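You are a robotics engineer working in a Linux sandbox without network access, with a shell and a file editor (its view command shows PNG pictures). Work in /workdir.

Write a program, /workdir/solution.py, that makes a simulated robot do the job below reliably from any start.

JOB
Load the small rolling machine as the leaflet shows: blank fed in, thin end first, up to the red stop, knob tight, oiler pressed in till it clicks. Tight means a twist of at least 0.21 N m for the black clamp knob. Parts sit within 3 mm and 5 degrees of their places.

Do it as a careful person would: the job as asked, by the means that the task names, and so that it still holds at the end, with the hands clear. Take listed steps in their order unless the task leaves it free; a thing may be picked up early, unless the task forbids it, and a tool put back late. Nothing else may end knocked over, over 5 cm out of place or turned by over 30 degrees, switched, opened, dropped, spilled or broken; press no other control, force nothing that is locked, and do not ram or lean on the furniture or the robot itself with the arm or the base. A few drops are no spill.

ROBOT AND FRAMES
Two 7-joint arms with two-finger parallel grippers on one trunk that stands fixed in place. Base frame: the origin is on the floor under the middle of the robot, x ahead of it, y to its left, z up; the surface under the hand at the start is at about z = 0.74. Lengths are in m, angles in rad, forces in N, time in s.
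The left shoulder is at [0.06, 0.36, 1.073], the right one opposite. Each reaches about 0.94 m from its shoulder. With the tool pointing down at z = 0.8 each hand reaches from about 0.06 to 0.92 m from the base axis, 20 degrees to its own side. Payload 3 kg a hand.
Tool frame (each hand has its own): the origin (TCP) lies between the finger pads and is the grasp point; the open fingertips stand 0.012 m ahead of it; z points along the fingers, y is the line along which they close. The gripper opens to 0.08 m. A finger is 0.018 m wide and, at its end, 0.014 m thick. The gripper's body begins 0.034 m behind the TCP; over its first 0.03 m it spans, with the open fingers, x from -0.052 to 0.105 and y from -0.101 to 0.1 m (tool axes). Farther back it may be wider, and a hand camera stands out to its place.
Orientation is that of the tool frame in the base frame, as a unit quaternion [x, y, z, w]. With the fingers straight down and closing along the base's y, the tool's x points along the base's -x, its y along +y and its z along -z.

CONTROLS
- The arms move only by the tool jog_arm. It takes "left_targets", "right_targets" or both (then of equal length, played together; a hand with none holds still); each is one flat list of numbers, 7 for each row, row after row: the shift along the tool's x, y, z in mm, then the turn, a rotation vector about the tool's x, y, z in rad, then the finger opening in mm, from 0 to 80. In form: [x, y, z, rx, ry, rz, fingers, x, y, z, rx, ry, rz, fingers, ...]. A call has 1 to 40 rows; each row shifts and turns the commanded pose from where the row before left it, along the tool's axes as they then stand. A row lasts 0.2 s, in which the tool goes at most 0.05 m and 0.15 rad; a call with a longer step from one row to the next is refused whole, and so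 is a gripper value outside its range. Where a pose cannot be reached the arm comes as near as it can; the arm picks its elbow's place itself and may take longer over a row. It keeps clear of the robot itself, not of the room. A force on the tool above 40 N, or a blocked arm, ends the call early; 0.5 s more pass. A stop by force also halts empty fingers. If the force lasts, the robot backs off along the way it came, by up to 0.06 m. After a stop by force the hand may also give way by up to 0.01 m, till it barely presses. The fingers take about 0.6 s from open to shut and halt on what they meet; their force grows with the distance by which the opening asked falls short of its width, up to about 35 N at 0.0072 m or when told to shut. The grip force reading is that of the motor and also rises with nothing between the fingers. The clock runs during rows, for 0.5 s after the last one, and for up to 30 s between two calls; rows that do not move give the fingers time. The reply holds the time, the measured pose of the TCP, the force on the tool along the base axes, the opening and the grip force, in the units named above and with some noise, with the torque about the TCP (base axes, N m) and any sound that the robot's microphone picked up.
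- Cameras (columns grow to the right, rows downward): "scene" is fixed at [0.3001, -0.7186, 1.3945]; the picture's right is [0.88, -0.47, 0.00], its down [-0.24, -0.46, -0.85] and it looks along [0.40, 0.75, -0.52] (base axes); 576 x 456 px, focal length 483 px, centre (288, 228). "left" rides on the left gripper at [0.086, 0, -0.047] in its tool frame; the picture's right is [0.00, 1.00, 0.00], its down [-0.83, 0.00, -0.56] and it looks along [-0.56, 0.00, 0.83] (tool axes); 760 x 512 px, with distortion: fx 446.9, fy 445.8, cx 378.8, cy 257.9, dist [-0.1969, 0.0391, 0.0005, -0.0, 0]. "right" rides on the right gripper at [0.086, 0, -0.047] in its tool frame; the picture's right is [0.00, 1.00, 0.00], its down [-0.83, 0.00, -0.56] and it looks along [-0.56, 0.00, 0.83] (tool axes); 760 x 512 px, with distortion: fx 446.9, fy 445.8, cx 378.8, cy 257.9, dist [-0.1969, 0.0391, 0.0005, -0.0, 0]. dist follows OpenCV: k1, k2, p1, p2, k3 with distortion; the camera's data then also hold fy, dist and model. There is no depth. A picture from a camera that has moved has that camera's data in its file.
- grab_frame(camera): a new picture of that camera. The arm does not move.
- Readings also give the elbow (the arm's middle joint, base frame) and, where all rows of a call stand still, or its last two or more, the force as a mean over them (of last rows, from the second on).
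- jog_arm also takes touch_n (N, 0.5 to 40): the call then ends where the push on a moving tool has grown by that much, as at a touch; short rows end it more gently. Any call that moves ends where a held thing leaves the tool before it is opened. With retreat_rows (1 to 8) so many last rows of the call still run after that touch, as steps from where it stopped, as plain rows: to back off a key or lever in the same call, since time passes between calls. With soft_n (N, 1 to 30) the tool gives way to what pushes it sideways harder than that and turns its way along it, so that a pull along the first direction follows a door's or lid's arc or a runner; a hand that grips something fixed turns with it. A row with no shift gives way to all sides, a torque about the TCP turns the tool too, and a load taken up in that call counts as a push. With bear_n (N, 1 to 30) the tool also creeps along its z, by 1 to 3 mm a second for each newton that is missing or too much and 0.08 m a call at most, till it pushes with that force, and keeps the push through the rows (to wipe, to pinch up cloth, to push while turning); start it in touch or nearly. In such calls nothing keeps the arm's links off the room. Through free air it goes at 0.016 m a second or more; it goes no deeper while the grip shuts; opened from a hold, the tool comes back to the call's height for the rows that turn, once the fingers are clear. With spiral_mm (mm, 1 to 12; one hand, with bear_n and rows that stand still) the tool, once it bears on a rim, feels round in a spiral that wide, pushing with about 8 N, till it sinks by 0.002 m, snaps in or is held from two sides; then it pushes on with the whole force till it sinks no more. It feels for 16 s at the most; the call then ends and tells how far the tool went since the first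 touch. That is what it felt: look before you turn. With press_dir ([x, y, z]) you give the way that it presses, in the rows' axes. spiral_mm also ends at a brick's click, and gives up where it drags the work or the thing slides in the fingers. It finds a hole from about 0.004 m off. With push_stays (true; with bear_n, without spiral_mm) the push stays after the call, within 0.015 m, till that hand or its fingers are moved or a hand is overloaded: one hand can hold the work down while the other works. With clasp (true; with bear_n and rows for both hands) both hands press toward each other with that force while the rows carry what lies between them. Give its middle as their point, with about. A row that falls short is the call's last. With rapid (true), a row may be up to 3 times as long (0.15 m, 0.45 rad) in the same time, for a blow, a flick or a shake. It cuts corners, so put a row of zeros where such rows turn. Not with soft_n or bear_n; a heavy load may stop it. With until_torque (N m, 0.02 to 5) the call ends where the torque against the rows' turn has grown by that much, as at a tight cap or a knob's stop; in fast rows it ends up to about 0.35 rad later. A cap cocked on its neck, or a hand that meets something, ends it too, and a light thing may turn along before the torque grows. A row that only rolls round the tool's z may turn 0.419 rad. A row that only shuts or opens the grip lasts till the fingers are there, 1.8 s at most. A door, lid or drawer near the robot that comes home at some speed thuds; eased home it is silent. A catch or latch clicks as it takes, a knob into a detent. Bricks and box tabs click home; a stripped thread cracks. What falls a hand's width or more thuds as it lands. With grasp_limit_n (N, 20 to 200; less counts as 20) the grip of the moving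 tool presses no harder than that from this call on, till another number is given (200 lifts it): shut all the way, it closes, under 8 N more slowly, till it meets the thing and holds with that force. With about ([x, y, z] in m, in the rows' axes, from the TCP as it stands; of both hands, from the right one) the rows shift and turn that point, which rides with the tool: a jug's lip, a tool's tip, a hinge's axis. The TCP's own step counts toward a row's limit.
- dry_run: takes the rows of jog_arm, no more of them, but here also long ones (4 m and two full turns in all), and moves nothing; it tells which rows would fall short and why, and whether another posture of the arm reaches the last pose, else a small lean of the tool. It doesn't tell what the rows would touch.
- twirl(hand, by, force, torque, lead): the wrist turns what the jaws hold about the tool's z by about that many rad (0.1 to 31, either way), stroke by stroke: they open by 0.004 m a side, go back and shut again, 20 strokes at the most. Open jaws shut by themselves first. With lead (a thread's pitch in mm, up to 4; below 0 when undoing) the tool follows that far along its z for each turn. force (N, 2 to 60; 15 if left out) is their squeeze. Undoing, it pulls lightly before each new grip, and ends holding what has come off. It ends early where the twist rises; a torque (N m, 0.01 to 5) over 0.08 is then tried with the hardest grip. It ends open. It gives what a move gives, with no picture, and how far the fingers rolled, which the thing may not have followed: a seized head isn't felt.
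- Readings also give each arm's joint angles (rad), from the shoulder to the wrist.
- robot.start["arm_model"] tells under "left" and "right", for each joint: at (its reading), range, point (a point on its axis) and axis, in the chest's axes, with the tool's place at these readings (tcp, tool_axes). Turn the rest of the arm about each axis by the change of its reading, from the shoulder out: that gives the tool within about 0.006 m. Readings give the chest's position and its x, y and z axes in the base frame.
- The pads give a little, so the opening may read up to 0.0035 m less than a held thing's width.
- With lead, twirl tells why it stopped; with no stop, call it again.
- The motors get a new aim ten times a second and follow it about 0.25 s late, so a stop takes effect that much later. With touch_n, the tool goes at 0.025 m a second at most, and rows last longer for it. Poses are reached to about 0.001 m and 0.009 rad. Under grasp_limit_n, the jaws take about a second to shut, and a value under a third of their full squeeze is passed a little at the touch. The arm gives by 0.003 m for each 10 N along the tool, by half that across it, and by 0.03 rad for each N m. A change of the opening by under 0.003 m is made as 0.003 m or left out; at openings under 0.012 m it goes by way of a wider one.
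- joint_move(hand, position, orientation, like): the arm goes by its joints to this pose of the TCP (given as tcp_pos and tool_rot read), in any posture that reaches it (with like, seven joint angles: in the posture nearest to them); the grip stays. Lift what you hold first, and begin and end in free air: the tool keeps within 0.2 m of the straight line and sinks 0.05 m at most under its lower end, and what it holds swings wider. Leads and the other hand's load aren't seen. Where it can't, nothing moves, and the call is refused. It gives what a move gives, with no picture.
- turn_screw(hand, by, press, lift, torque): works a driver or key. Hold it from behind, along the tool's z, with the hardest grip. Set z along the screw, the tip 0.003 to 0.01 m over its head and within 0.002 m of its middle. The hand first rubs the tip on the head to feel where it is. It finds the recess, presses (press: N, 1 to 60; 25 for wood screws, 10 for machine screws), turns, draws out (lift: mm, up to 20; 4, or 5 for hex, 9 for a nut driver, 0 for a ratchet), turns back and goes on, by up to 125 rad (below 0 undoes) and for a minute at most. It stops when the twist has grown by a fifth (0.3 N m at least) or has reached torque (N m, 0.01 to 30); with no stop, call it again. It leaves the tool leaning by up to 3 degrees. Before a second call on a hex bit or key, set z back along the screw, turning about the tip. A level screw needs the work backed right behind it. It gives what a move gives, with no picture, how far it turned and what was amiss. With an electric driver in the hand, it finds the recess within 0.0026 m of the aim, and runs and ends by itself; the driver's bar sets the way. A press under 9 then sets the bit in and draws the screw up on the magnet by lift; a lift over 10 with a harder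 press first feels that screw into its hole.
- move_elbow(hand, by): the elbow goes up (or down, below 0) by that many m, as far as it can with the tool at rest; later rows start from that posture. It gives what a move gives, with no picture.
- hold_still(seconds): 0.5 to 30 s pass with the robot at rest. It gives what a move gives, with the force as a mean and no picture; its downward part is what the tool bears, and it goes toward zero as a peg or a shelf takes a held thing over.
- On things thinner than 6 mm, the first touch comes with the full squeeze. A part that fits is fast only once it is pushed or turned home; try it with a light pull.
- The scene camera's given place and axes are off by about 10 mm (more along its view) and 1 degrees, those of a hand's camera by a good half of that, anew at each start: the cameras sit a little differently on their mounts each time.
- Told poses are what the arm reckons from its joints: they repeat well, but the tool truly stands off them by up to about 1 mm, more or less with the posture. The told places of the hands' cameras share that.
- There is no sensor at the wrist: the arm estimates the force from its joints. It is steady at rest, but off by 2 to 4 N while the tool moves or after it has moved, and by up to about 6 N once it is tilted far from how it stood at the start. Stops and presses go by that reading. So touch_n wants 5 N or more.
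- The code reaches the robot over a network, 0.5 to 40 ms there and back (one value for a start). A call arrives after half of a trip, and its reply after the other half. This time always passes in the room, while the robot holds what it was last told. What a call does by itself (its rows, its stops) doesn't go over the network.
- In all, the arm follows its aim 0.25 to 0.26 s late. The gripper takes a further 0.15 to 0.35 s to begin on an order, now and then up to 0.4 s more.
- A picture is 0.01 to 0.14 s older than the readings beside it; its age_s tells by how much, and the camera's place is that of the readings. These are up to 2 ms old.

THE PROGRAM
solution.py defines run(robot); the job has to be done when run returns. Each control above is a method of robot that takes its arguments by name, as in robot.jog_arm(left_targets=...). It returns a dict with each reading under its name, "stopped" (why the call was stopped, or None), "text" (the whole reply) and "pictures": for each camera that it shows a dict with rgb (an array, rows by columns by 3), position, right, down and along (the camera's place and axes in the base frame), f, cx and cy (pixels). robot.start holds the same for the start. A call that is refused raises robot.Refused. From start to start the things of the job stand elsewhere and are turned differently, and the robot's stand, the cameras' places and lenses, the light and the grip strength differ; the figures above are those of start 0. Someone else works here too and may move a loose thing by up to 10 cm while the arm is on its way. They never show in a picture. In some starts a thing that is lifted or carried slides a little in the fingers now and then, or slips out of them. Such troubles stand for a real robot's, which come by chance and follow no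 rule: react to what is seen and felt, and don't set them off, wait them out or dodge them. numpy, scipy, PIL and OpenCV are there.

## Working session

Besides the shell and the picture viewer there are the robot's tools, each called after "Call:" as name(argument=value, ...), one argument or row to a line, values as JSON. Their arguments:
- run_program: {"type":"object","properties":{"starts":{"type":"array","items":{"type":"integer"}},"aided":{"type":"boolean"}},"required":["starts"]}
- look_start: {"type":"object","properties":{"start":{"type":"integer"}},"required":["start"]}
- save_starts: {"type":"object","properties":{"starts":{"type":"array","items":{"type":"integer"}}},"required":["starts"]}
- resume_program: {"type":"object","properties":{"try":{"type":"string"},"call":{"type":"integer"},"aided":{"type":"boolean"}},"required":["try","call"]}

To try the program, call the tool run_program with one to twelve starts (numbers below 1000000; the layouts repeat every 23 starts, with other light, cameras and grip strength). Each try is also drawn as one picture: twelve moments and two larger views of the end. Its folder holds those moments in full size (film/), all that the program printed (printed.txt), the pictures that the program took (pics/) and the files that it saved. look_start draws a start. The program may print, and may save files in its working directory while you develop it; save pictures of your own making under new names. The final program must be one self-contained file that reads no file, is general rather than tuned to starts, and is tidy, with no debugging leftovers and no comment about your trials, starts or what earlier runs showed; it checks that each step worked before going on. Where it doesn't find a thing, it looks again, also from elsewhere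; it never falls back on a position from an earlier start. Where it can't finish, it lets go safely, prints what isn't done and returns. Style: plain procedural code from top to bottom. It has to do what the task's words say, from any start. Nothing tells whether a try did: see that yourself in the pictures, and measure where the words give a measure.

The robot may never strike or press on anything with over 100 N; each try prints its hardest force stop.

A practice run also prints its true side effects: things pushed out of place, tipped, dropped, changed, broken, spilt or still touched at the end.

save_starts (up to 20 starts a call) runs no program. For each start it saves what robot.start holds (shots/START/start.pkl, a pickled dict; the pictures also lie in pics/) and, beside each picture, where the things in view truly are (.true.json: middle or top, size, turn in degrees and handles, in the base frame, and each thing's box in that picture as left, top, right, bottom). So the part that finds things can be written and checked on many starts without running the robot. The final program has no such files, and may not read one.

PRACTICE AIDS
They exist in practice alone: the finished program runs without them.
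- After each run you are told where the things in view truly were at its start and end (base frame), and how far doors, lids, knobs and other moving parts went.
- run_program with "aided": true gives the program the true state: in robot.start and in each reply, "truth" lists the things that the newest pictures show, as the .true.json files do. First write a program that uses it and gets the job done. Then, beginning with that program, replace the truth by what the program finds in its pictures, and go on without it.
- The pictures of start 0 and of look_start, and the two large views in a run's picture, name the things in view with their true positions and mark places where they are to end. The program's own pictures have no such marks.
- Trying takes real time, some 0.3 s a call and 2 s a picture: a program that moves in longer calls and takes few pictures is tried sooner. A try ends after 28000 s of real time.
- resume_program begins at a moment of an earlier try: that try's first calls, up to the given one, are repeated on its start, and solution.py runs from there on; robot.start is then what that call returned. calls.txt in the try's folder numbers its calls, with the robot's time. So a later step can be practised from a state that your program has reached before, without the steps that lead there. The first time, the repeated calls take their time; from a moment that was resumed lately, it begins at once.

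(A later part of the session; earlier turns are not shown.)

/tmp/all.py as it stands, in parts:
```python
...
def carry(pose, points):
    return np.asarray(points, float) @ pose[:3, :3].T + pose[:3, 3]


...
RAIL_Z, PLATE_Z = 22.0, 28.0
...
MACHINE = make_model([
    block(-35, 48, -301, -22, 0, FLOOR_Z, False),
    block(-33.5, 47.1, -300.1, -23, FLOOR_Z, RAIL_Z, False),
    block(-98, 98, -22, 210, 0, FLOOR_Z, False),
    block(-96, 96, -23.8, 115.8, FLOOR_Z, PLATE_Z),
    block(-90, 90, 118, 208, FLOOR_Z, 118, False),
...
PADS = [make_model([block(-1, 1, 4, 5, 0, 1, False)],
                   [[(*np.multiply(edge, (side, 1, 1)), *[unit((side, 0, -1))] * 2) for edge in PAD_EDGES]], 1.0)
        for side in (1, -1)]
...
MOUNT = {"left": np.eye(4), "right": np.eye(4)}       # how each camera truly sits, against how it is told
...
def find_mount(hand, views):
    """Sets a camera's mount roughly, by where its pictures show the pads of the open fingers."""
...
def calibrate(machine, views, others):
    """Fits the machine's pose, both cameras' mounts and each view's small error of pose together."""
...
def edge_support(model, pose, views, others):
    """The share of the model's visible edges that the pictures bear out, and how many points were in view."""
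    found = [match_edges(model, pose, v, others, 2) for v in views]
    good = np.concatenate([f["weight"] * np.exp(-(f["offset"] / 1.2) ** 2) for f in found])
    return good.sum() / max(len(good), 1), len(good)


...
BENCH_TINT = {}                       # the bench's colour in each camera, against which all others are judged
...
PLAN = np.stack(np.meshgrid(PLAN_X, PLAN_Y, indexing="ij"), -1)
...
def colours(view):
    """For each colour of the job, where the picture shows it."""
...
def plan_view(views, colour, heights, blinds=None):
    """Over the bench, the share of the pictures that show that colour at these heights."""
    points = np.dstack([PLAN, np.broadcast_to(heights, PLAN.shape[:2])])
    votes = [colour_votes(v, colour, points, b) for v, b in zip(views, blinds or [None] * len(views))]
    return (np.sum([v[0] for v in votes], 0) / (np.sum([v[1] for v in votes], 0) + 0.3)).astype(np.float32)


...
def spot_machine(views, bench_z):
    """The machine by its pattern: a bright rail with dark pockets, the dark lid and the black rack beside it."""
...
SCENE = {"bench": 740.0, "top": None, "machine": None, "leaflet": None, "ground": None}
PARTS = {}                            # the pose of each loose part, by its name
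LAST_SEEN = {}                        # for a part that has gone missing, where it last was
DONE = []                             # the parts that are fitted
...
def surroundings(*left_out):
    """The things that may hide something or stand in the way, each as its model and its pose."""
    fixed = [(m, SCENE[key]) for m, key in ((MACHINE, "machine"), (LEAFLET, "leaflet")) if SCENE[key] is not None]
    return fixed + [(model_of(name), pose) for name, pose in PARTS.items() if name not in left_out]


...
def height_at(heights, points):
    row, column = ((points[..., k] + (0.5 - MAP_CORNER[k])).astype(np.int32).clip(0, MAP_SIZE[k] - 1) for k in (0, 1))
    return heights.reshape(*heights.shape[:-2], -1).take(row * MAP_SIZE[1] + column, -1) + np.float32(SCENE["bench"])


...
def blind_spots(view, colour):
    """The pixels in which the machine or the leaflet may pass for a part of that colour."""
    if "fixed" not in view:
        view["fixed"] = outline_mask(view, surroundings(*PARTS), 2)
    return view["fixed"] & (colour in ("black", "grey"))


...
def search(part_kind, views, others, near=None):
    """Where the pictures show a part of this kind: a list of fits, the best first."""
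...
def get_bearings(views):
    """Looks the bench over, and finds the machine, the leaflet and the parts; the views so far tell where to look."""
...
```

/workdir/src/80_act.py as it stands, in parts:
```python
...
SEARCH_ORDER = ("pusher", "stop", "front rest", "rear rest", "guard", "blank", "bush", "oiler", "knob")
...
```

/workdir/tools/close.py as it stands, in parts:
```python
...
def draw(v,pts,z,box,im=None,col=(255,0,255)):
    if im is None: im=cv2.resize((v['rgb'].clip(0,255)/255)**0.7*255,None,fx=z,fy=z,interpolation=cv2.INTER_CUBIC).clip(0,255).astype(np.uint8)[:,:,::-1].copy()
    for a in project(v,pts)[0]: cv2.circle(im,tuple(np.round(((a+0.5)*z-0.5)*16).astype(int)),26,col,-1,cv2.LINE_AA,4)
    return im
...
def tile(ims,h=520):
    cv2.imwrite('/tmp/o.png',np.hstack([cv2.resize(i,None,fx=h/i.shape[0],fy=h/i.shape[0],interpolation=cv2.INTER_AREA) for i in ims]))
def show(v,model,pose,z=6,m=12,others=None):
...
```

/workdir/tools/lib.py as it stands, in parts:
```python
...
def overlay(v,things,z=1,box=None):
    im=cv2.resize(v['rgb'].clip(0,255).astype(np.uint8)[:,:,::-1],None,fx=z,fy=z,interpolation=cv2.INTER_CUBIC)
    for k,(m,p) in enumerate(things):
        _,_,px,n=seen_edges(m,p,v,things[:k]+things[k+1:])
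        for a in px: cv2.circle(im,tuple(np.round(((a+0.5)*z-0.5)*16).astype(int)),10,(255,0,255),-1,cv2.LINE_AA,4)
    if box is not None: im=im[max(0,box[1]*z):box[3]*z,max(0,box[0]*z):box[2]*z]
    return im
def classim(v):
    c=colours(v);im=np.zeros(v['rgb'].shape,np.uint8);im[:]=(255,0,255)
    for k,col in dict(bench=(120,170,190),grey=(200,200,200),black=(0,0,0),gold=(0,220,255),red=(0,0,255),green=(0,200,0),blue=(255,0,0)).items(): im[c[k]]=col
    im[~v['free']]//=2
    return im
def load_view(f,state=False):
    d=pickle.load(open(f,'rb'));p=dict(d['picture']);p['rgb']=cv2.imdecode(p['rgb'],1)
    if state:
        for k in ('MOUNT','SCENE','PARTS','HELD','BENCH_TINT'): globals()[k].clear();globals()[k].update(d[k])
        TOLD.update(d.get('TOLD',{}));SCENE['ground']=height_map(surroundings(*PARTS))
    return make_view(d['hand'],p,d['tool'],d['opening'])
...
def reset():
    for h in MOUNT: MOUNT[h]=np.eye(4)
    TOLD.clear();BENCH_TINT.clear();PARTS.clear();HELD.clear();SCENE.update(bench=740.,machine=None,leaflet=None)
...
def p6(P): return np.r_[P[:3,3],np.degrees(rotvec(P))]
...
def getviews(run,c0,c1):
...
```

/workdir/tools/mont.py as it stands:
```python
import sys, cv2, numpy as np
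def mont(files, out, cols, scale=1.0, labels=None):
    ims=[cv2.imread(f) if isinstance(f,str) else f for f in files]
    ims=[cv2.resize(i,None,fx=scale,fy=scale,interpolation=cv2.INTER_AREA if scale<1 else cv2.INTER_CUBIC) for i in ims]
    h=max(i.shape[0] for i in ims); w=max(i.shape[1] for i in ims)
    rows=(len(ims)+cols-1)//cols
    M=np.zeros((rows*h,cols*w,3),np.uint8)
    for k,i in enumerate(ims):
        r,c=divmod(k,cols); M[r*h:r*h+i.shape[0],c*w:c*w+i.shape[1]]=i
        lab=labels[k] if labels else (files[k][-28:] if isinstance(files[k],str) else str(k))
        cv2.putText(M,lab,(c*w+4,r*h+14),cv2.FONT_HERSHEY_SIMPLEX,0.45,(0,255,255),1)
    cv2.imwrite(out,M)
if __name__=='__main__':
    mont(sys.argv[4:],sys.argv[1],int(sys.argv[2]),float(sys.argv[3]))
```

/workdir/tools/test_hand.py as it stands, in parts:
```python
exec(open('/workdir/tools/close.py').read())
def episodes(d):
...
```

```bash
cd /workdir; for s in 89 90 85; do tools/lg 058_start$s "" 170 | head -24; echo; done; cat > /tmp/a.py <<'E'
exec(open('/workdir/tools/close.py').read())
ims=[]
for run in ('058_start89','058_start90'):
  for n in (2,3,4):
    v=load_view(f'/workdir/runs/{run}/v{n:03d}.pkl',True)
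    im=(v['rgb'].clip(0,255)).astype(np.uint8)[:,:,::-1].copy()
    cv2.putText(im,run+' '+str(n),(10,30),0,1,(0,0,255),2)
    ims.append(im)
cv2.imwrite('/tmp/o.png',cv2.resize(np.vstack([np.hstack(ims[i:i+3]) for i in range(0,len(ims),3)]),None,fx=0.8,fy=0.8,interpolation=cv2.INTER_AREA))
E
python /tmp/a.py
```

```text
 41.9 #22 [835.35 -0.15 739.96 -0.01 0.01 -0.02] [array([-0.55, -1.01, 0.38, -0.15, 0.05, 0.49]), array([0.05, -3.02, 6.01, -0.12, 0.46, -0.47])] (np.float64(0.8566064974
 41.9 #22 find pusher 0.83 740 [669.42 -260.2 739.96 0.01 -0.01 -42.57]
 41.9 #22 find stop 0.79 434 [699.88 211.65 740.17 -0.01 -0. 99.41]
 41.9 #22 find front rest 0.83 679 [636.95 -63.22 740.13 -0.03 -0.01 124.59]
 41.9 #22 find rear rest 0.80 257 [669.03 -437.1 740.4 0. 0. -124.95]
 41.9 #22 find guard 0.65 1694 [856.2 -302.22 740.18 -0.02 -0.04 155.13]
 41.9 #22 find blank 0.76 1484 [735.22 -220.1 765.66 0.07 127.25 127.24]
 41.9 #22 find bush 0.64 217 [616.97 160.35 757.02 46.43 108.85 92.95]
 41.9 #22 find oiler 0.55 251 [600.49 62.54 752.03 90. 1.41 1.4]
 41.9 #22 ===== front rest call 22
 113.3 #44 review pusher 0.77 [0.3 0.]
 113.3 #44 review stop 0.76 [0.3 0.9]
 113.3 #44 review front rest 0.72 [0.2 0.]
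 113.3 #44 review rear rest 0.81 [0.7 0.1]
 113.3 #44 review guard 0.57 [0.2 0.]
 113.3 #44 review blank 0.70 [0.1 0.]
 113.3 #44 review oiler 0.52 [0.8 0.7]
 113.3 #44 TROUBLE the knob is not to be seen
 113.3 #44 ===== front rest call 44
 161.0 #66 review pusher 0.76 [0.2 0.1]
 161.0 #66 review stop 0.76 [0.3 0.6]
 161.0 #66 review front rest 0.78 [0.2 0.1]
 161.0 #66 review rear rest 0.80 [0.4 0.1]
 161.0 #66 review guard 0.64 [0.3 0.]

 41.0 #22 [836.56 49.83 738.65 0. 0.01 -0.48] [array([-24.14, 6.96, -4.88, -0.51, 2.37, 1.64]), array([2.08, 6.41, 12.84, -0.67, -0.59, 0.01])] (np.float64(0.504225874657
 41.0 #22 find pusher 0.50 288 [664.7 -173.69 739.11 0.02 0.03 44.4]
 41.0 #22 find front rest 0.57 223 [670.05 -312.87 739.6 -0.01 0.01 -7.34]
 41.0 #22 find guard 0.50 350 [785.69 -422.7 739.39 0.01 -0. 163.13]
 41.0 #22 find blank 0.57 786 [734.77 -169.37 764.43 0.53 127.04 127.04]
 41.0 #22 find knob 0.43 156 [781.58 -224.5 738.74 -0. -0.03 107.19]
 41.0 #22 ===== front rest call 22
 112.0 #44 review pusher 0.44 [0.8 0.1]
 112.0 #44 review front rest 0.55 [0.7 0.4]
 112.0 #44 review guard 0.52 [1.3 0.]
 112.0 #44 review blank 0.36 [0.6 0.2]
 112.0 #44 review knob 0.35 [0.6 0.1]
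 112.0 #44 find stop 0.32 55 [596.31 214.23 740.12 -2.9 1.21 21.53]
 158.9 #66 review pusher 0.41 [0.8 0.]
 158.9 #66 review front rest 0.49 [0.7 0.]
 158.9 #66 review guard 0.49 [0.9 0.1]
 158.9 #66 review blank 0.36 [0.9 0.]
 158.9 #66 review knob 0.36 [0.8 0.1]
 158.9 #66 TROUBLE the rear rest is not to be seen
 158.9 #66 ===== front rest call 66
 206.6 #88 review pusher 0.44 [1.1 0.]
 206.6 #88 review front rest 0.50 [1.2 0.2]
 206.6 #88 review guard 0.50 [1.3 0.1]
 206.6 #88 review blank 0.36 [1. 0.1]

 41.6 #22 [835.19 -0.53 739.74 -0.01 0.01 0.13] [array([-1.28, -0.6 , -1.39, -0.17, 0.34, -0.03]), array([7.11, -1.16, 0.59, -0.09, 1.18, 0.42])] (np.float64(0.8493258630
 41.6 #22 find pusher 0.80 698 [635.52 -114.99 739.69 0.01 0.05 108.73]
 41.6 #22 find stop 0.83 418 [751.99 254.98 740.18 -0.01 0.03 96.41]
 41.6 #22 find front rest 0.72 983 [773.51 -150.69 739.93 -0.09 -0.08 78.97]
 41.6 #22 find rear rest 0.77 524 [627.64 -34.28 739.79 -0.02 -0. 135.31]
 41.6 #22 find guard 0.65 829 [674.57 -378.97 739.95 0. 0. -97.06]
 41.6 #22 find blank 0.76 1457 [735.63 -220.73 765.45 0.15 -127.21 -127.21]
 41.6 #22 find bush 0.64 214 [597.78 169.82 756.67 67.05 -87.87 -75.04]
 41.6 #22 find oiler 0.51 384 [676.91 -47.61 751.83 43.41 -99.39 -99.41]
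 41.6 #22 ===== front rest call 22
 114.0 #44 review pusher 0.69 [0.7 0.2]
 114.0 #44 review stop 0.78 [0.4 0.3]
 114.0 #44 review front rest 0.59 [0.9 0.4]
 114.0 #44 review rear rest 0.70 [0.8 0.3]
 114.0 #44 review guard 0.61 [0.5 0.]
 114.0 #44 review blank 0.61 [0.9 0.1]
 114.0 #44 review oiler 0.47 [0.5 0.6]
 114.0 #44 TROUBLE the knob is not to be seen
 114.0 #44 ===== front rest call 44
 162.9 #66 review pusher 0.66 [0.3 0.2]
 162.9 #66 review stop 0.78 [0.2 0.]
 162.9 #66 review front rest 0.57 [0.6 0.2]
 162.9 #66 review rear rest 0.65 [0.4 0.4]
 162.9 #66 review guard 0.60 [0.3 0.]
```

View /tmp/o.png

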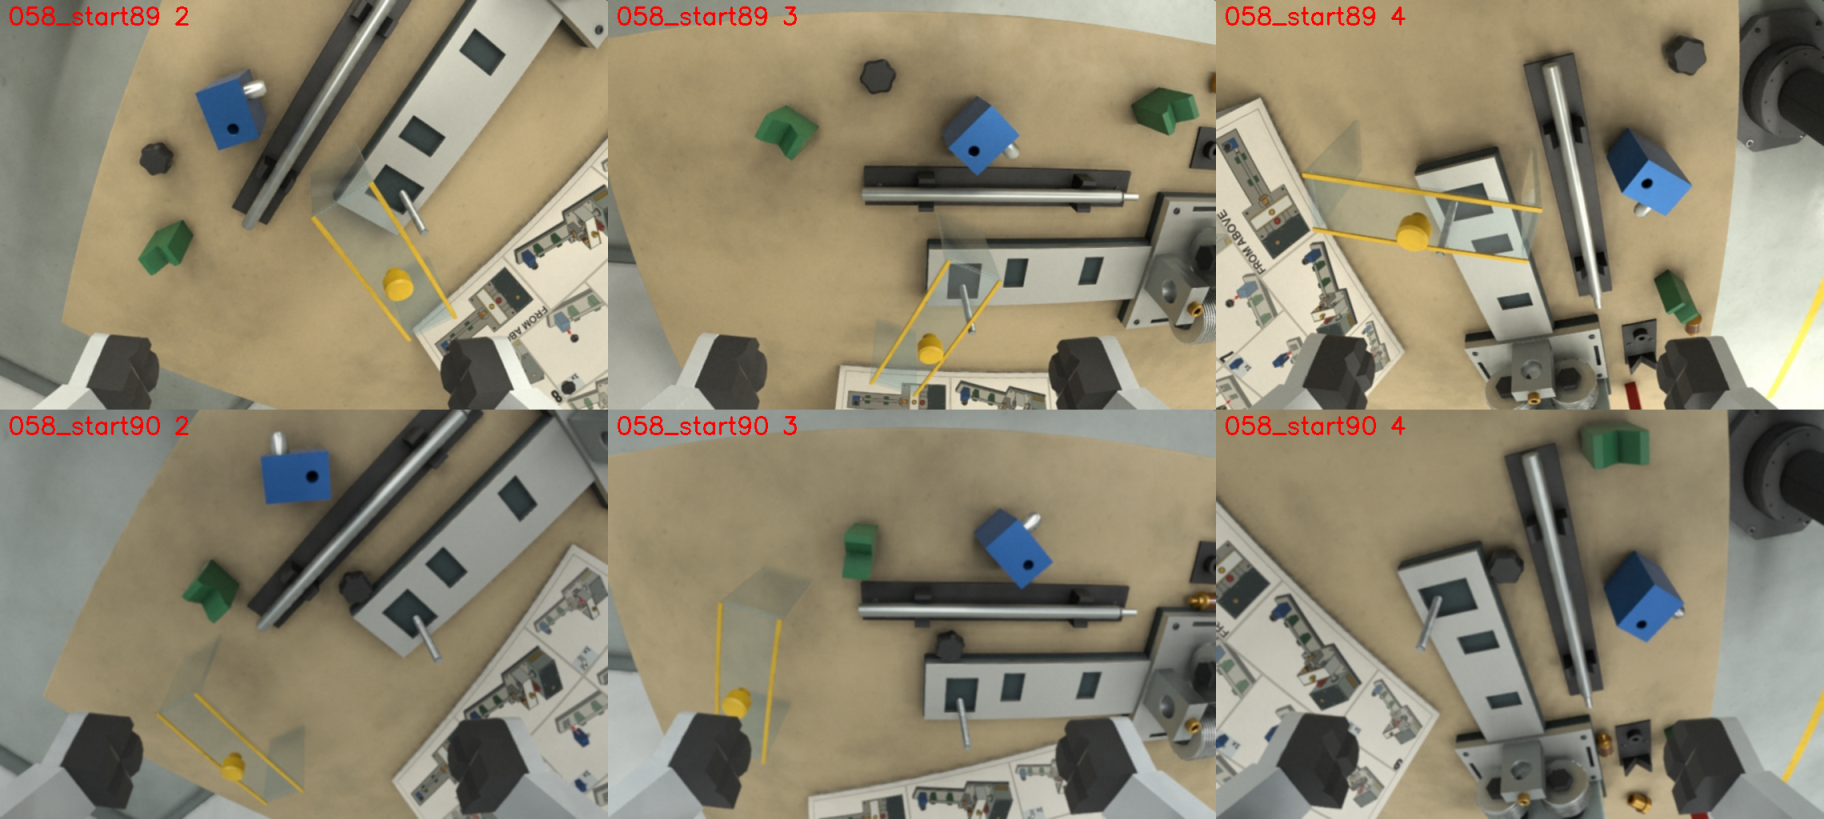

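```bash
cd /workdir && cat tools/lib.py | head -70; cat tools/test_find.py | head -50
```

```text
import sys,pickle,glob,json,time,os
def log(*a): pass
exec(compile(''.join(open(f).read() for f in sorted(glob.glob('/workdir/src/*.py'))),'/tmp/all.py','exec'))
open('/tmp/all.py','w').write(''.join(open(f).read() for f in sorted(glob.glob('/workdir/src/*.py'))))
sys.path.insert(0,'/workdir/tools')
from mont import mont
np.set_printoptions(suppress=True,precision=2,linewidth=190)
def truth(s):
    T={}
    for c in ['scene','left','right']:
        for t in json.load(open(f'/workdir/shots/{s%23}/pics/000_{c}.true.json'))['things']: T[(t['name'],tuple(t['centre']))]=t
    return list(T.values())
def start_views(s):
    d=pickle.load(open(f'/workdir/shots/{s}/start.pkl','rb'))
    return [make_view(h,d['pictures'][h],frame(np.array(d[h+'_tcp_pos'])*1000,Rotation.from_quat(d[h+'_tool_rot']).as_matrix()),80) for h in('left','right')]
def overlay(v,things,z=1,box=None):
    im=cv2.resize(v['rgb'].clip(0,255).astype(np.uint8)[:,:,::-1],None,fx=z,fy=z,interpolation=cv2.INTER_CUBIC)
    for k,(m,p) in enumerate(things):
        _,_,px,n=seen_edges(m,p,v,things[:k]+things[k+1:])
        for a in px: cv2.circle(im,tuple(np.round(((a+0.5)*z-0.5)*16).astype(int)),10,(255,0,255),-1,cv2.LINE_AA,4)
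    if box is not None: im=im[max(0,box[1]*z):box[3]*z,max(0,box[0]*z):box[2]*z]
    return im
def classim(v):
    c=colours(v);im=np.zeros(v['rgb'].shape,np.uint8);im[:]=(255,0,255)
    for k,col in dict(bench=(120,170,190),grey=(200,200,200),black=(0,0,0),gold=(0,220,255),red=(0,0,255),green=(0,200,0),blue=(255,0,0)).items(): im[c[k]]=col
    im[~v['free']]//=2
    return im
def load_view(f,state=False):
    d=pickle.load(open(f,'rb'));p=dict(d['picture']);p['rgb']=cv2.imdecode(p['rgb'],1)
    if state:
        for k in ('MOUNT','SCENE','PARTS','HELD','BENCH_TINT'): globals()[k].clear();globals()[k].update(d[k])
        TOLD.update(d.get('TOLD',{}));SCENE['ground']=height_map(surroundings(*PARTS))
    return make_view(d['hand'],p,d['tool'],d['opening'])
SHOULDER.update(left=np.array([60,360,1073.]),right=np.array([60,-360,1073.]))
class Fake:
    "kinematic stand-in for offline path tests"
    class Refused(Exception): pass
    def __init__(s,n):
        s.start=pickle.load(open(f'/workdir/shots/{n}/start.pkl','rb'));s.r=dict(s.start);s.rows=0;s.log=[]
    def jog_arm(s,**k):
        for h in('left','right'):
            if h+'_targets' not in k: continue
            P=frame(np.array(s.r[h+'_tcp_pos'])*1000,Rotation.from_quat(s.r[h+'_tool_rot']).as_matrix())
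            for r in np.reshape(k[h+'_targets'],(-1,7)):
                assert np.linalg.norm(r[:3])<=50 and np.linalg.norm(r[3:6])<=0.15,r
                P=nudged(P,r[:6]);s.rows+=1;a=posture(h,P[None]);s.log.append((a['reach'][0],abs(a['roll'][0]),a['bend'][0]))
            s.r[h+'_tcp_pos']=P[:3,3]/1000;s.r[h+'_tool_rot']=Rotation.from_matrix(P[:3,:3]).as_quat();s.r[h+'_grip_width']=r[6]/1000
        return dict(s.r)
    def grab_frame(s,camera): return s.start
MXY={0:(785,150),1:(835,0),2:(785,200),3:(785,-200),4:(835,150),5:(785,200),6:(785,0),7:(785,100),8:(785,150),9:(835,150),10:(785,150),11:(785,100),12:(785,150),13:(835,150),14:(785,50),15:(785,50),16:(835,0),17:(785,50),18:(835,100),19:(785,100),20:(835,0),21:(835,50),22:(785,100)}
SURV={int(d.split('start')[1]):d for d in sorted(glob.glob('/workdir/runs/00[789]_start*')+glob.glob('/workdir/runs/010_start*'))}
def reset():
    for h in MOUNT: MOUNT[h]=np.eye(4)
    TOLD.clear();BENCH_TINT.clear();PARTS.clear();HELD.clear();SCENE.update(bench=740.,machine=None,leaflet=None)
def load_survey(s):
    reset();vs=[load_view(f'{SURV[s]}/v{i:03d}.pkl') for i in range(12)]
    return vs
def p6(P): return np.r_[P[:3,3],np.degrees(rotvec(P))]
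KIND={'green vee rest':'rest','red depth stop':'stop','bronze guide bush':'bush','short steel blank':'blank','blue pusher block':'pusher','clear die guard':'guard','black clamp knob':'knob','brass drip oiler':'oiler'}
def true_pose(t):
    k=KIND[t['name']];y=t['yaw']
    if k in('rest','pusher','guard'): R=turn(EZ,y+90)
    elif k in('stop','knob'): R=turn(EZ,y+(30 if k=='knob' else 0))
    elif k=='bush': R=turn(EZ,y-90)@turn(EX,90+t['tilt'])
    elif k=='blank': R=turn(EZ,y-90)@turn(EX,90)
    else: R=turn(EZ,(y if t['centre'][2]<0.755 else -90)-90)@turn(EX,90)
    return shift(*(np.array(t['centre'])*1000-carry(R,MODELS[k]['middle'])))@R
def true_parts(s):
    P={}
    for t in truth(s):
exec(open('/workdir/tools/lib.py').read())
for s in map(int,sys.argv[1:]):
    vs=calibrated(s);T=true_parts(s);t=time.time()
    L=SCENE['leaflet']=find_leaflet(vs)
    if 0:print('==',s,'leaflet',carry(L,(95,0,0))[:2].round(),p6(L)[5].round()-90,'%.2f'%edge_support(LEAFLET,L,vs,surroundings()[:1])[0],'%.1fs'%(time.time()-t))
    line_=str(s);t0=time.time()
    for k in ('pusher','stop','rest','guard','blank','bush','oiler','knob'):
        t=time.time();G=search(k,vs,surroundings());F=[(f['merit'],f['pose']) for f in G];o=''
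        for (m,P),g in zip(F[:3 if k=='rest' else 2],G):
            d,a=min((perr(k,P,B) for n,B in T.items() if kind(n)==k),key=lambda e:np.linalg.norm(e[0]))
            o+=' %.2f/%.0f'%(m,g['evidence'])+('(%.1f|%.0f)'%(np.linalg.norm(d),a) if np.linalg.norm(d)<30 else 'x'+(str(P[:3,3].round()) if m>.35 else ''))
        line_+=' '+k[:3]+o
        for n,(m,P) in zip(['front rest','rear rest'] if k=='rest' else [k],F): PARTS[n]=P
    print(line_,'%.0fs'%(time.time()-t0));mont([overlay(v,surroundings()[1:]) for v in vs],f'view/d{s}.png',4,0.62)
```

```bash
cd /workdir && sed -n 70,120p tools/lib.py; cat > /tmp/a.py <<'E'
exec(open('/workdir/tools/close.py').read())
run='058_start89'
vs=getviews(run,range(2,12)) if 0 else None
E
grep -n "def getviews" -A12 tools/lib.py | head -5
```

```text
    for t in truth(s):
        if t['name'] in KIND:
            k=KIND[t['name']]
            P[('front rest' if 'front rest' not in P else 'rear rest') if k=='rest' else k]=true_pose(t)
    return P
def perr(k,A,B):
    d=carry(A,MODELS[k]['middle'])-carry(B,MODELS[k]['middle'])
    a=angle_between(A[:3,2],B[:3,2]) if SECTORS[k]==36 else min(miss(A@turn(EZ,360/SECTORS[k]*i),B)[1] for i in range(SECTORS[k]))
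    return d,a
def calibrated(s):
    vs=load_survey(s)
    for h in MOUNT: find_mount(h,vs[:2])
    for v in vs[:2]: colours(v)
    SCENE['machine']=calibrate(spot_machine(vs[2:],740.)[1],vs[2:],[]);SCENE['bench']=SCENE['machine'][2,3];SCENE['ground']=height_map(surroundings(*PARTS))
    return vs[2:]
def true_scene(s):
    reset();SCENE['machine']=shift(*MXY[s%23],740);PARTS.update(true_parts(s))
    L={0:(1088,42,-89),1:(1052,-205,-91),3:(1029,-472,-91),5:(1089,4,-95),7:(1115,-67,-89),8:(1026,-52,-85),13:(1024,12,-99),14:(1058,-151,-88),15:(980,-283,-94),21:(1091,-197,-72),22:(1055,-82,-95)}
    for t in truth(s):
        if t['name']=='leaflet': L[s]=(t['centre'][0]*1000,t['centre'][1]*1000,t['yaw'])
    x,y,a=L.get(s,(MXY[s][0]+240,MXY[s][1]-190,-90))
    SCENE['leaflet']=shift(x,y,740)@turn(EZ,a+90)@shift(-95,0,0)
    m=PLAN-MXY[s];SCENE['top']=(m[...,0]>-265)&(m[...,0]<300)&(m[...,1]>-560)&(m[...,1]<400);SCENE['ground']=height_map(surroundings(*PARTS))
def lean(T): return angle_between(T[:3,2],-EZ)

def load_state(f):
    d=pickle.load(open(f,'rb'))
    for k in ('TOLD','MOUNT','SCENE','PARTS','HELD','BENCH_TINT','JAWS','AIM','LAST_SEEN'):
        if k in d: globals()[k].clear();globals()[k].update(d[k])
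    DONE[:]=d.get('DONE',[]);SCENE['ground']=height_map(surroundings(*PARTS))
def mark_(*a): pass
def getviews(run,c0,c1):
    import re
    d=glob.glob(f'/workdir/runs/{run}*')[0];ns=[]
    for l in open(d+'/log.txt'):
        m=re.match(r'\s*[\d.]+ #(\d+)\s+\[view (\d+)',l)
        if m and c0<=int(m[1])<=c1: ns.append(int(m[2]))
    views=[load_view(d+f'/v{n:03d}.pkl',True) for n in ns]
    DONE[:]=pickle.load(open(d+f'/v{ns[-1]:03d}.pkl','rb'))['DONE']
    for view in views: view["off"] = inv(camera(view)) @ SCENE["machine"] @ inv(steadied([view])) @ camera(view)
    return views
def rehearse(n,k=5,quiet=False):
    out=''
    for _ in range(k):
        t=time.time()
        try:
            m,p,fin=next_move(n)
            if p is None:
                q=plan_nudge(m);PARTS[m]=frame(q['shift'])@PARTS[m];out+=' %s(%s,%s,%.1f)'%(q['act'].__name__,m,q['shift'].round(),q['cost'])
            else:
                T=p['start']@inv(p['in_hand']);PARTS[m]=p['end']
101:def getviews(run,c0,c1):
102-    import re
103-    d=glob.glob(f'/workdir/runs/{run}*')[0];ns=[]
104-    for l in open(d+'/log.txt'):
105-        m=re.match(r'\s*[\d.]+ #(\d+)\s+\[view (\d+)',l)
```

```bash
cd /workdir && cat >> tools/lib.py <<'E'
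def bearings(d,parts=True):
    "replays get_bearings on a stored run"
    global survey,free_hands
    reset();LAST_SEEN.clear();DONE[:]=[]
    vs=[load_view(f'{d}/v{i:03d}.pkl') for i in range(12)]
    survey=lambda *a:vs[2:]
    free_hands=lambda:None
    views=vs[:2]
    order0=SEARCH_ORDER
    if not parts: globals()['SEARCH_ORDER']=()
    try: get_bearings(views)
    finally: globals()['SEARCH_ORDER']=order0
    return views,vs[:2]
E
cat > /tmp/a.py <<'E'
exec(open('/workdir/tools/close.py').read())
views,_=bearings('runs/058_start89')
print(PARTS.keys(),BENCH_TINT)
blinds=[blind_spots(v,'black') for v in views]
ground = cv2.erode(SCENE["ground"], np.ones((7, 7)))
floor = height_at(ground, PLAN).clip(max=SCENE["bench"] + PLATE_Z)
plan = ndimage.gaussian_filter(plan_view(views, 'black', floor + 15, blinds), 2.0)
peaks = np.nonzero((plan >= ndimage.maximum_filter(plan, 11)) & (plan > max(0.2, 0.45 * plan.max())))
o=np.argsort(-plan[peaks]);print(np.c_[PLAN[peaks][o],plan[peaks][o]])
for f in search('knob',views,surroundings()): print(f['merit'],f['evidence'],p6(f['pose']))
cv2.imwrite('/tmp/o.png',np.vstack([cv2.resize((plan*255).astype(np.uint8),None,fx=4,fy=4)[:, :1440,None].repeat(3,2),cv2.resize(np.hstack([classim(v) for v in views[:3]]),(1440,324))]))
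E
python /tmp/a.py
```

```text
dict_keys(['pusher', 'stop', 'front rest', 'rear rest', 'guard', 'blank', 'bush', 'oiler']) {'left': array([0.08, 0.32], dtype=float32), 'right': array([0.11, 0.41], dtype=float32)}
[[1004.    644.      0.77]
 [1004.    648.      0.77]
 [1004.    656.      0.77]
 [1004.    652.      0.77]
 [1004.    636.      0.77]
 [1004.    640.      0.77]
 [1012.    648.      0.77]
 [1012.    644.      0.77]
 [1012.    640.      0.77]
 [1012.    636.      0.77]
 [1008.    656.      0.77]
 [1008.    652.      0.77]
 [1008.    648.      0.77]
 [1008.    644.      0.77]
 [1008.    640.      0.77]
 [1008.    636.      0.77]
 [1016.    636.      0.77]
 [1016.    640.      0.77]
 [1012.    652.      0.77]
 [1012.    656.      0.77]
 [1016.    644.      0.77]
 [1016.    648.      0.77]
 [1024.    648.      0.77]
 [1024.    644.      0.77]
 [1020.    656.      0.77]
 [1020.    652.      0.77]
 [1020.    648.      0.77]
 [1020.    644.      0.77]
 [1020.    640.      0.77]
 [1020.    636.      0.77]
 [1016.    656.      0.77]
 [1016.    652.      0.77]
 [1032.    656.      0.77]
 [1028.    652.      0.77]
 [1024.    652.      0.77]
 [1024.    656.      0.77]
 [1028.    648.      0.77]
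 [1032.    652.      0.77]
 [1028.    656.      0.77]
 [ 624.    656.      0.77]
 [ 660.    656.      0.77]
 [ 628.    604.      0.77]
 [ 664.    604.      0.77]
 [ 620.   -352.      0.74]
 [ 904.    612.      0.73]
 [ 512.    124.      0.67]
 [ 520.   -352.      0.43]
 [ 476.    228.      0.43]
 [ 504.   -300.      0.43]]
0.12976509867094985 0.8837426691671293 [1001.67  612.59  746.85    0.79  -78.44 -160.85]
0.12877574062440175 0.8397225495565955 [1001.52  612.66  746.84    0.89  -78.39 -160.73]
0.12400750747495262 0.7258855682559182 [1010.62  612.61  746.91    0.56   78.58  161.13]
0.1245987125453546 0.4496812975562356 [989.98 612.24 746.88   0.19  78.79 161.56]
0.12460941282329767 0.3713117024038595 [983.25 611.87 746.87   1.05  78.3  160.55]
0.11552595194839325 0.2775219504116585 [ 999.72  593.75  746.84    4.16  -76.42 -156.71]
```

View /tmp/o.png

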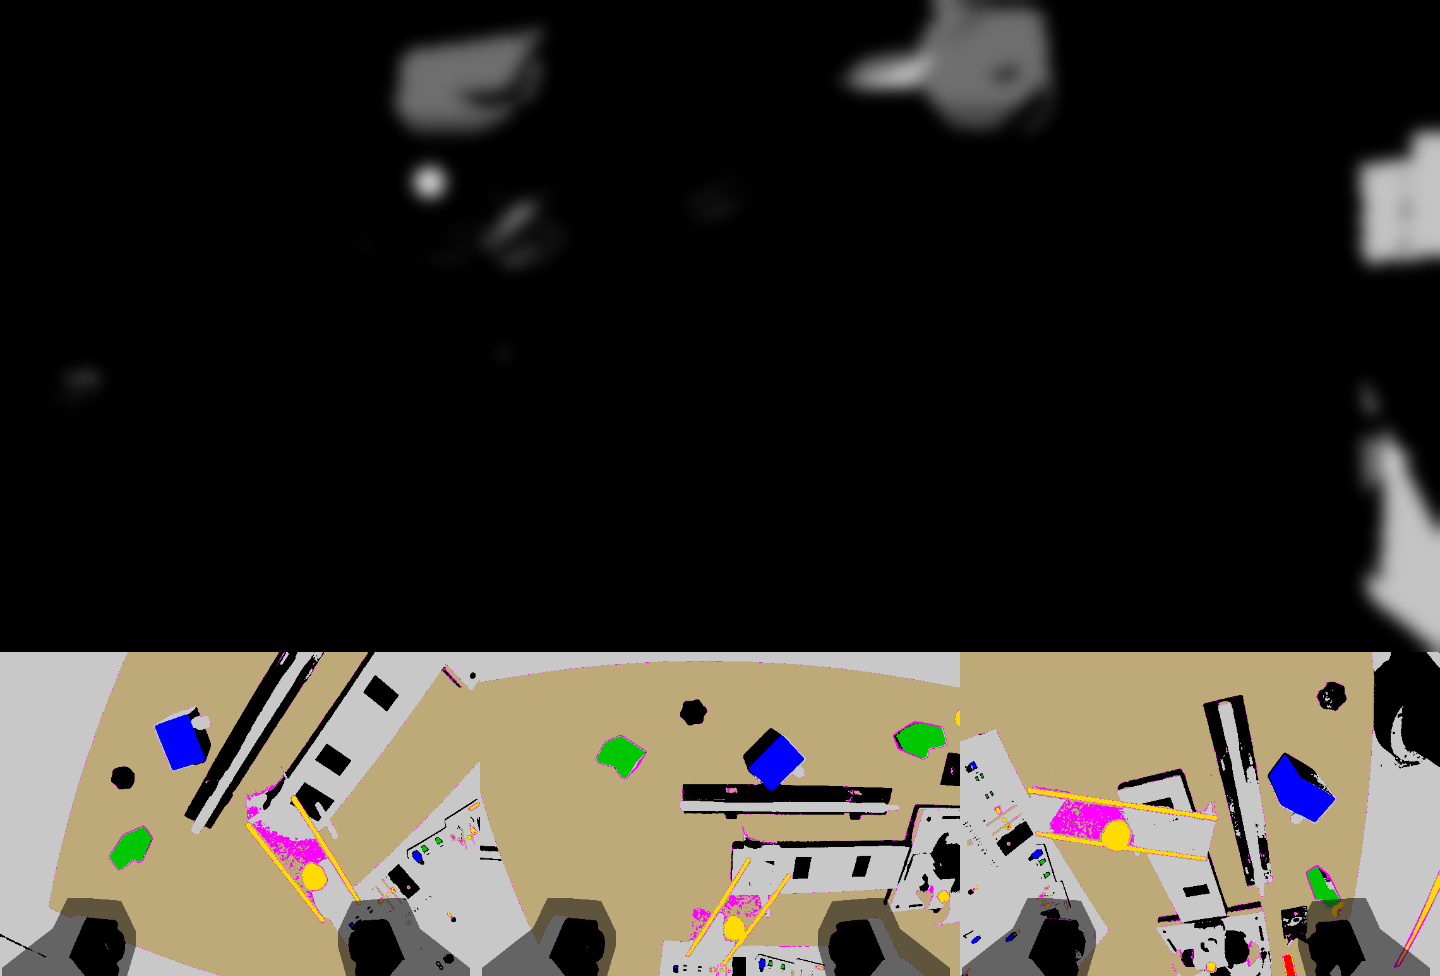

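```bash
cd /workdir && cat > /tmp/a.py <<'E'
exec(open('/workdir/tools/close.py').read())
reset()
d='runs/058_start90'
vs=[load_view(f'{d}/v{i:03d}.pkl') for i in range(12)]
for h in MOUNT: find_mount(h,vs[:2]);print(h,p6(MOUNT[h]))
ims=[]
for v in vs[:2]:
    pts=np.vstack([carry(pose,pad['at']) for pad,(_,pose) in zip(PADS,v['fingers'])])
    ims.append(draw(v,pts,1,None))
for v in vs[:2]: colours(v)
m0=spot_machine(vs[2:],740.)[1];print(p6(m0))
ims+= [overlay(vs[k],[(MACHINE,m0)]) for k in (7,10)]
m=calibrate(m0,vs[2:],[]);print(p6(m),[p6(x) for x in MOUNT.values()])
print([round(edge_support(MACHINE,m,[v],[])[0],2) for v in vs[2:]])
ims+= [overlay(vs[k],[(MACHINE,m)]) for k in (7,10)]
cv2.imwrite('/tmp/o.png',np.vstack([np.hstack(ims[i:i+2]) for i in range(0,6,2)]))
E
python /tmp/a.py
```

```text
left [-21.    9.8  -8.    0.    0.    0. ]
right [ 1.4  7.  12.   0.   0.   0. ]
[832.  52. 740.   0.   0.   0.]
[836.56  49.83 738.65   0.     0.01  -0.48] [array([-24.14,   6.96,  -4.88,  -0.51,   2.37,   1.64]), array([ 2.08,  6.41, 12.84, -0.67, -0.59,  0.01])]
[np.float64(0.86), np.float64(0.84), np.float64(0.83), np.float64(0.83), np.float64(0.79), np.float64(0.2), np.float64(0.14), np.float64(0.14), np.float64(0.22), np.float64(0.12)]
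```

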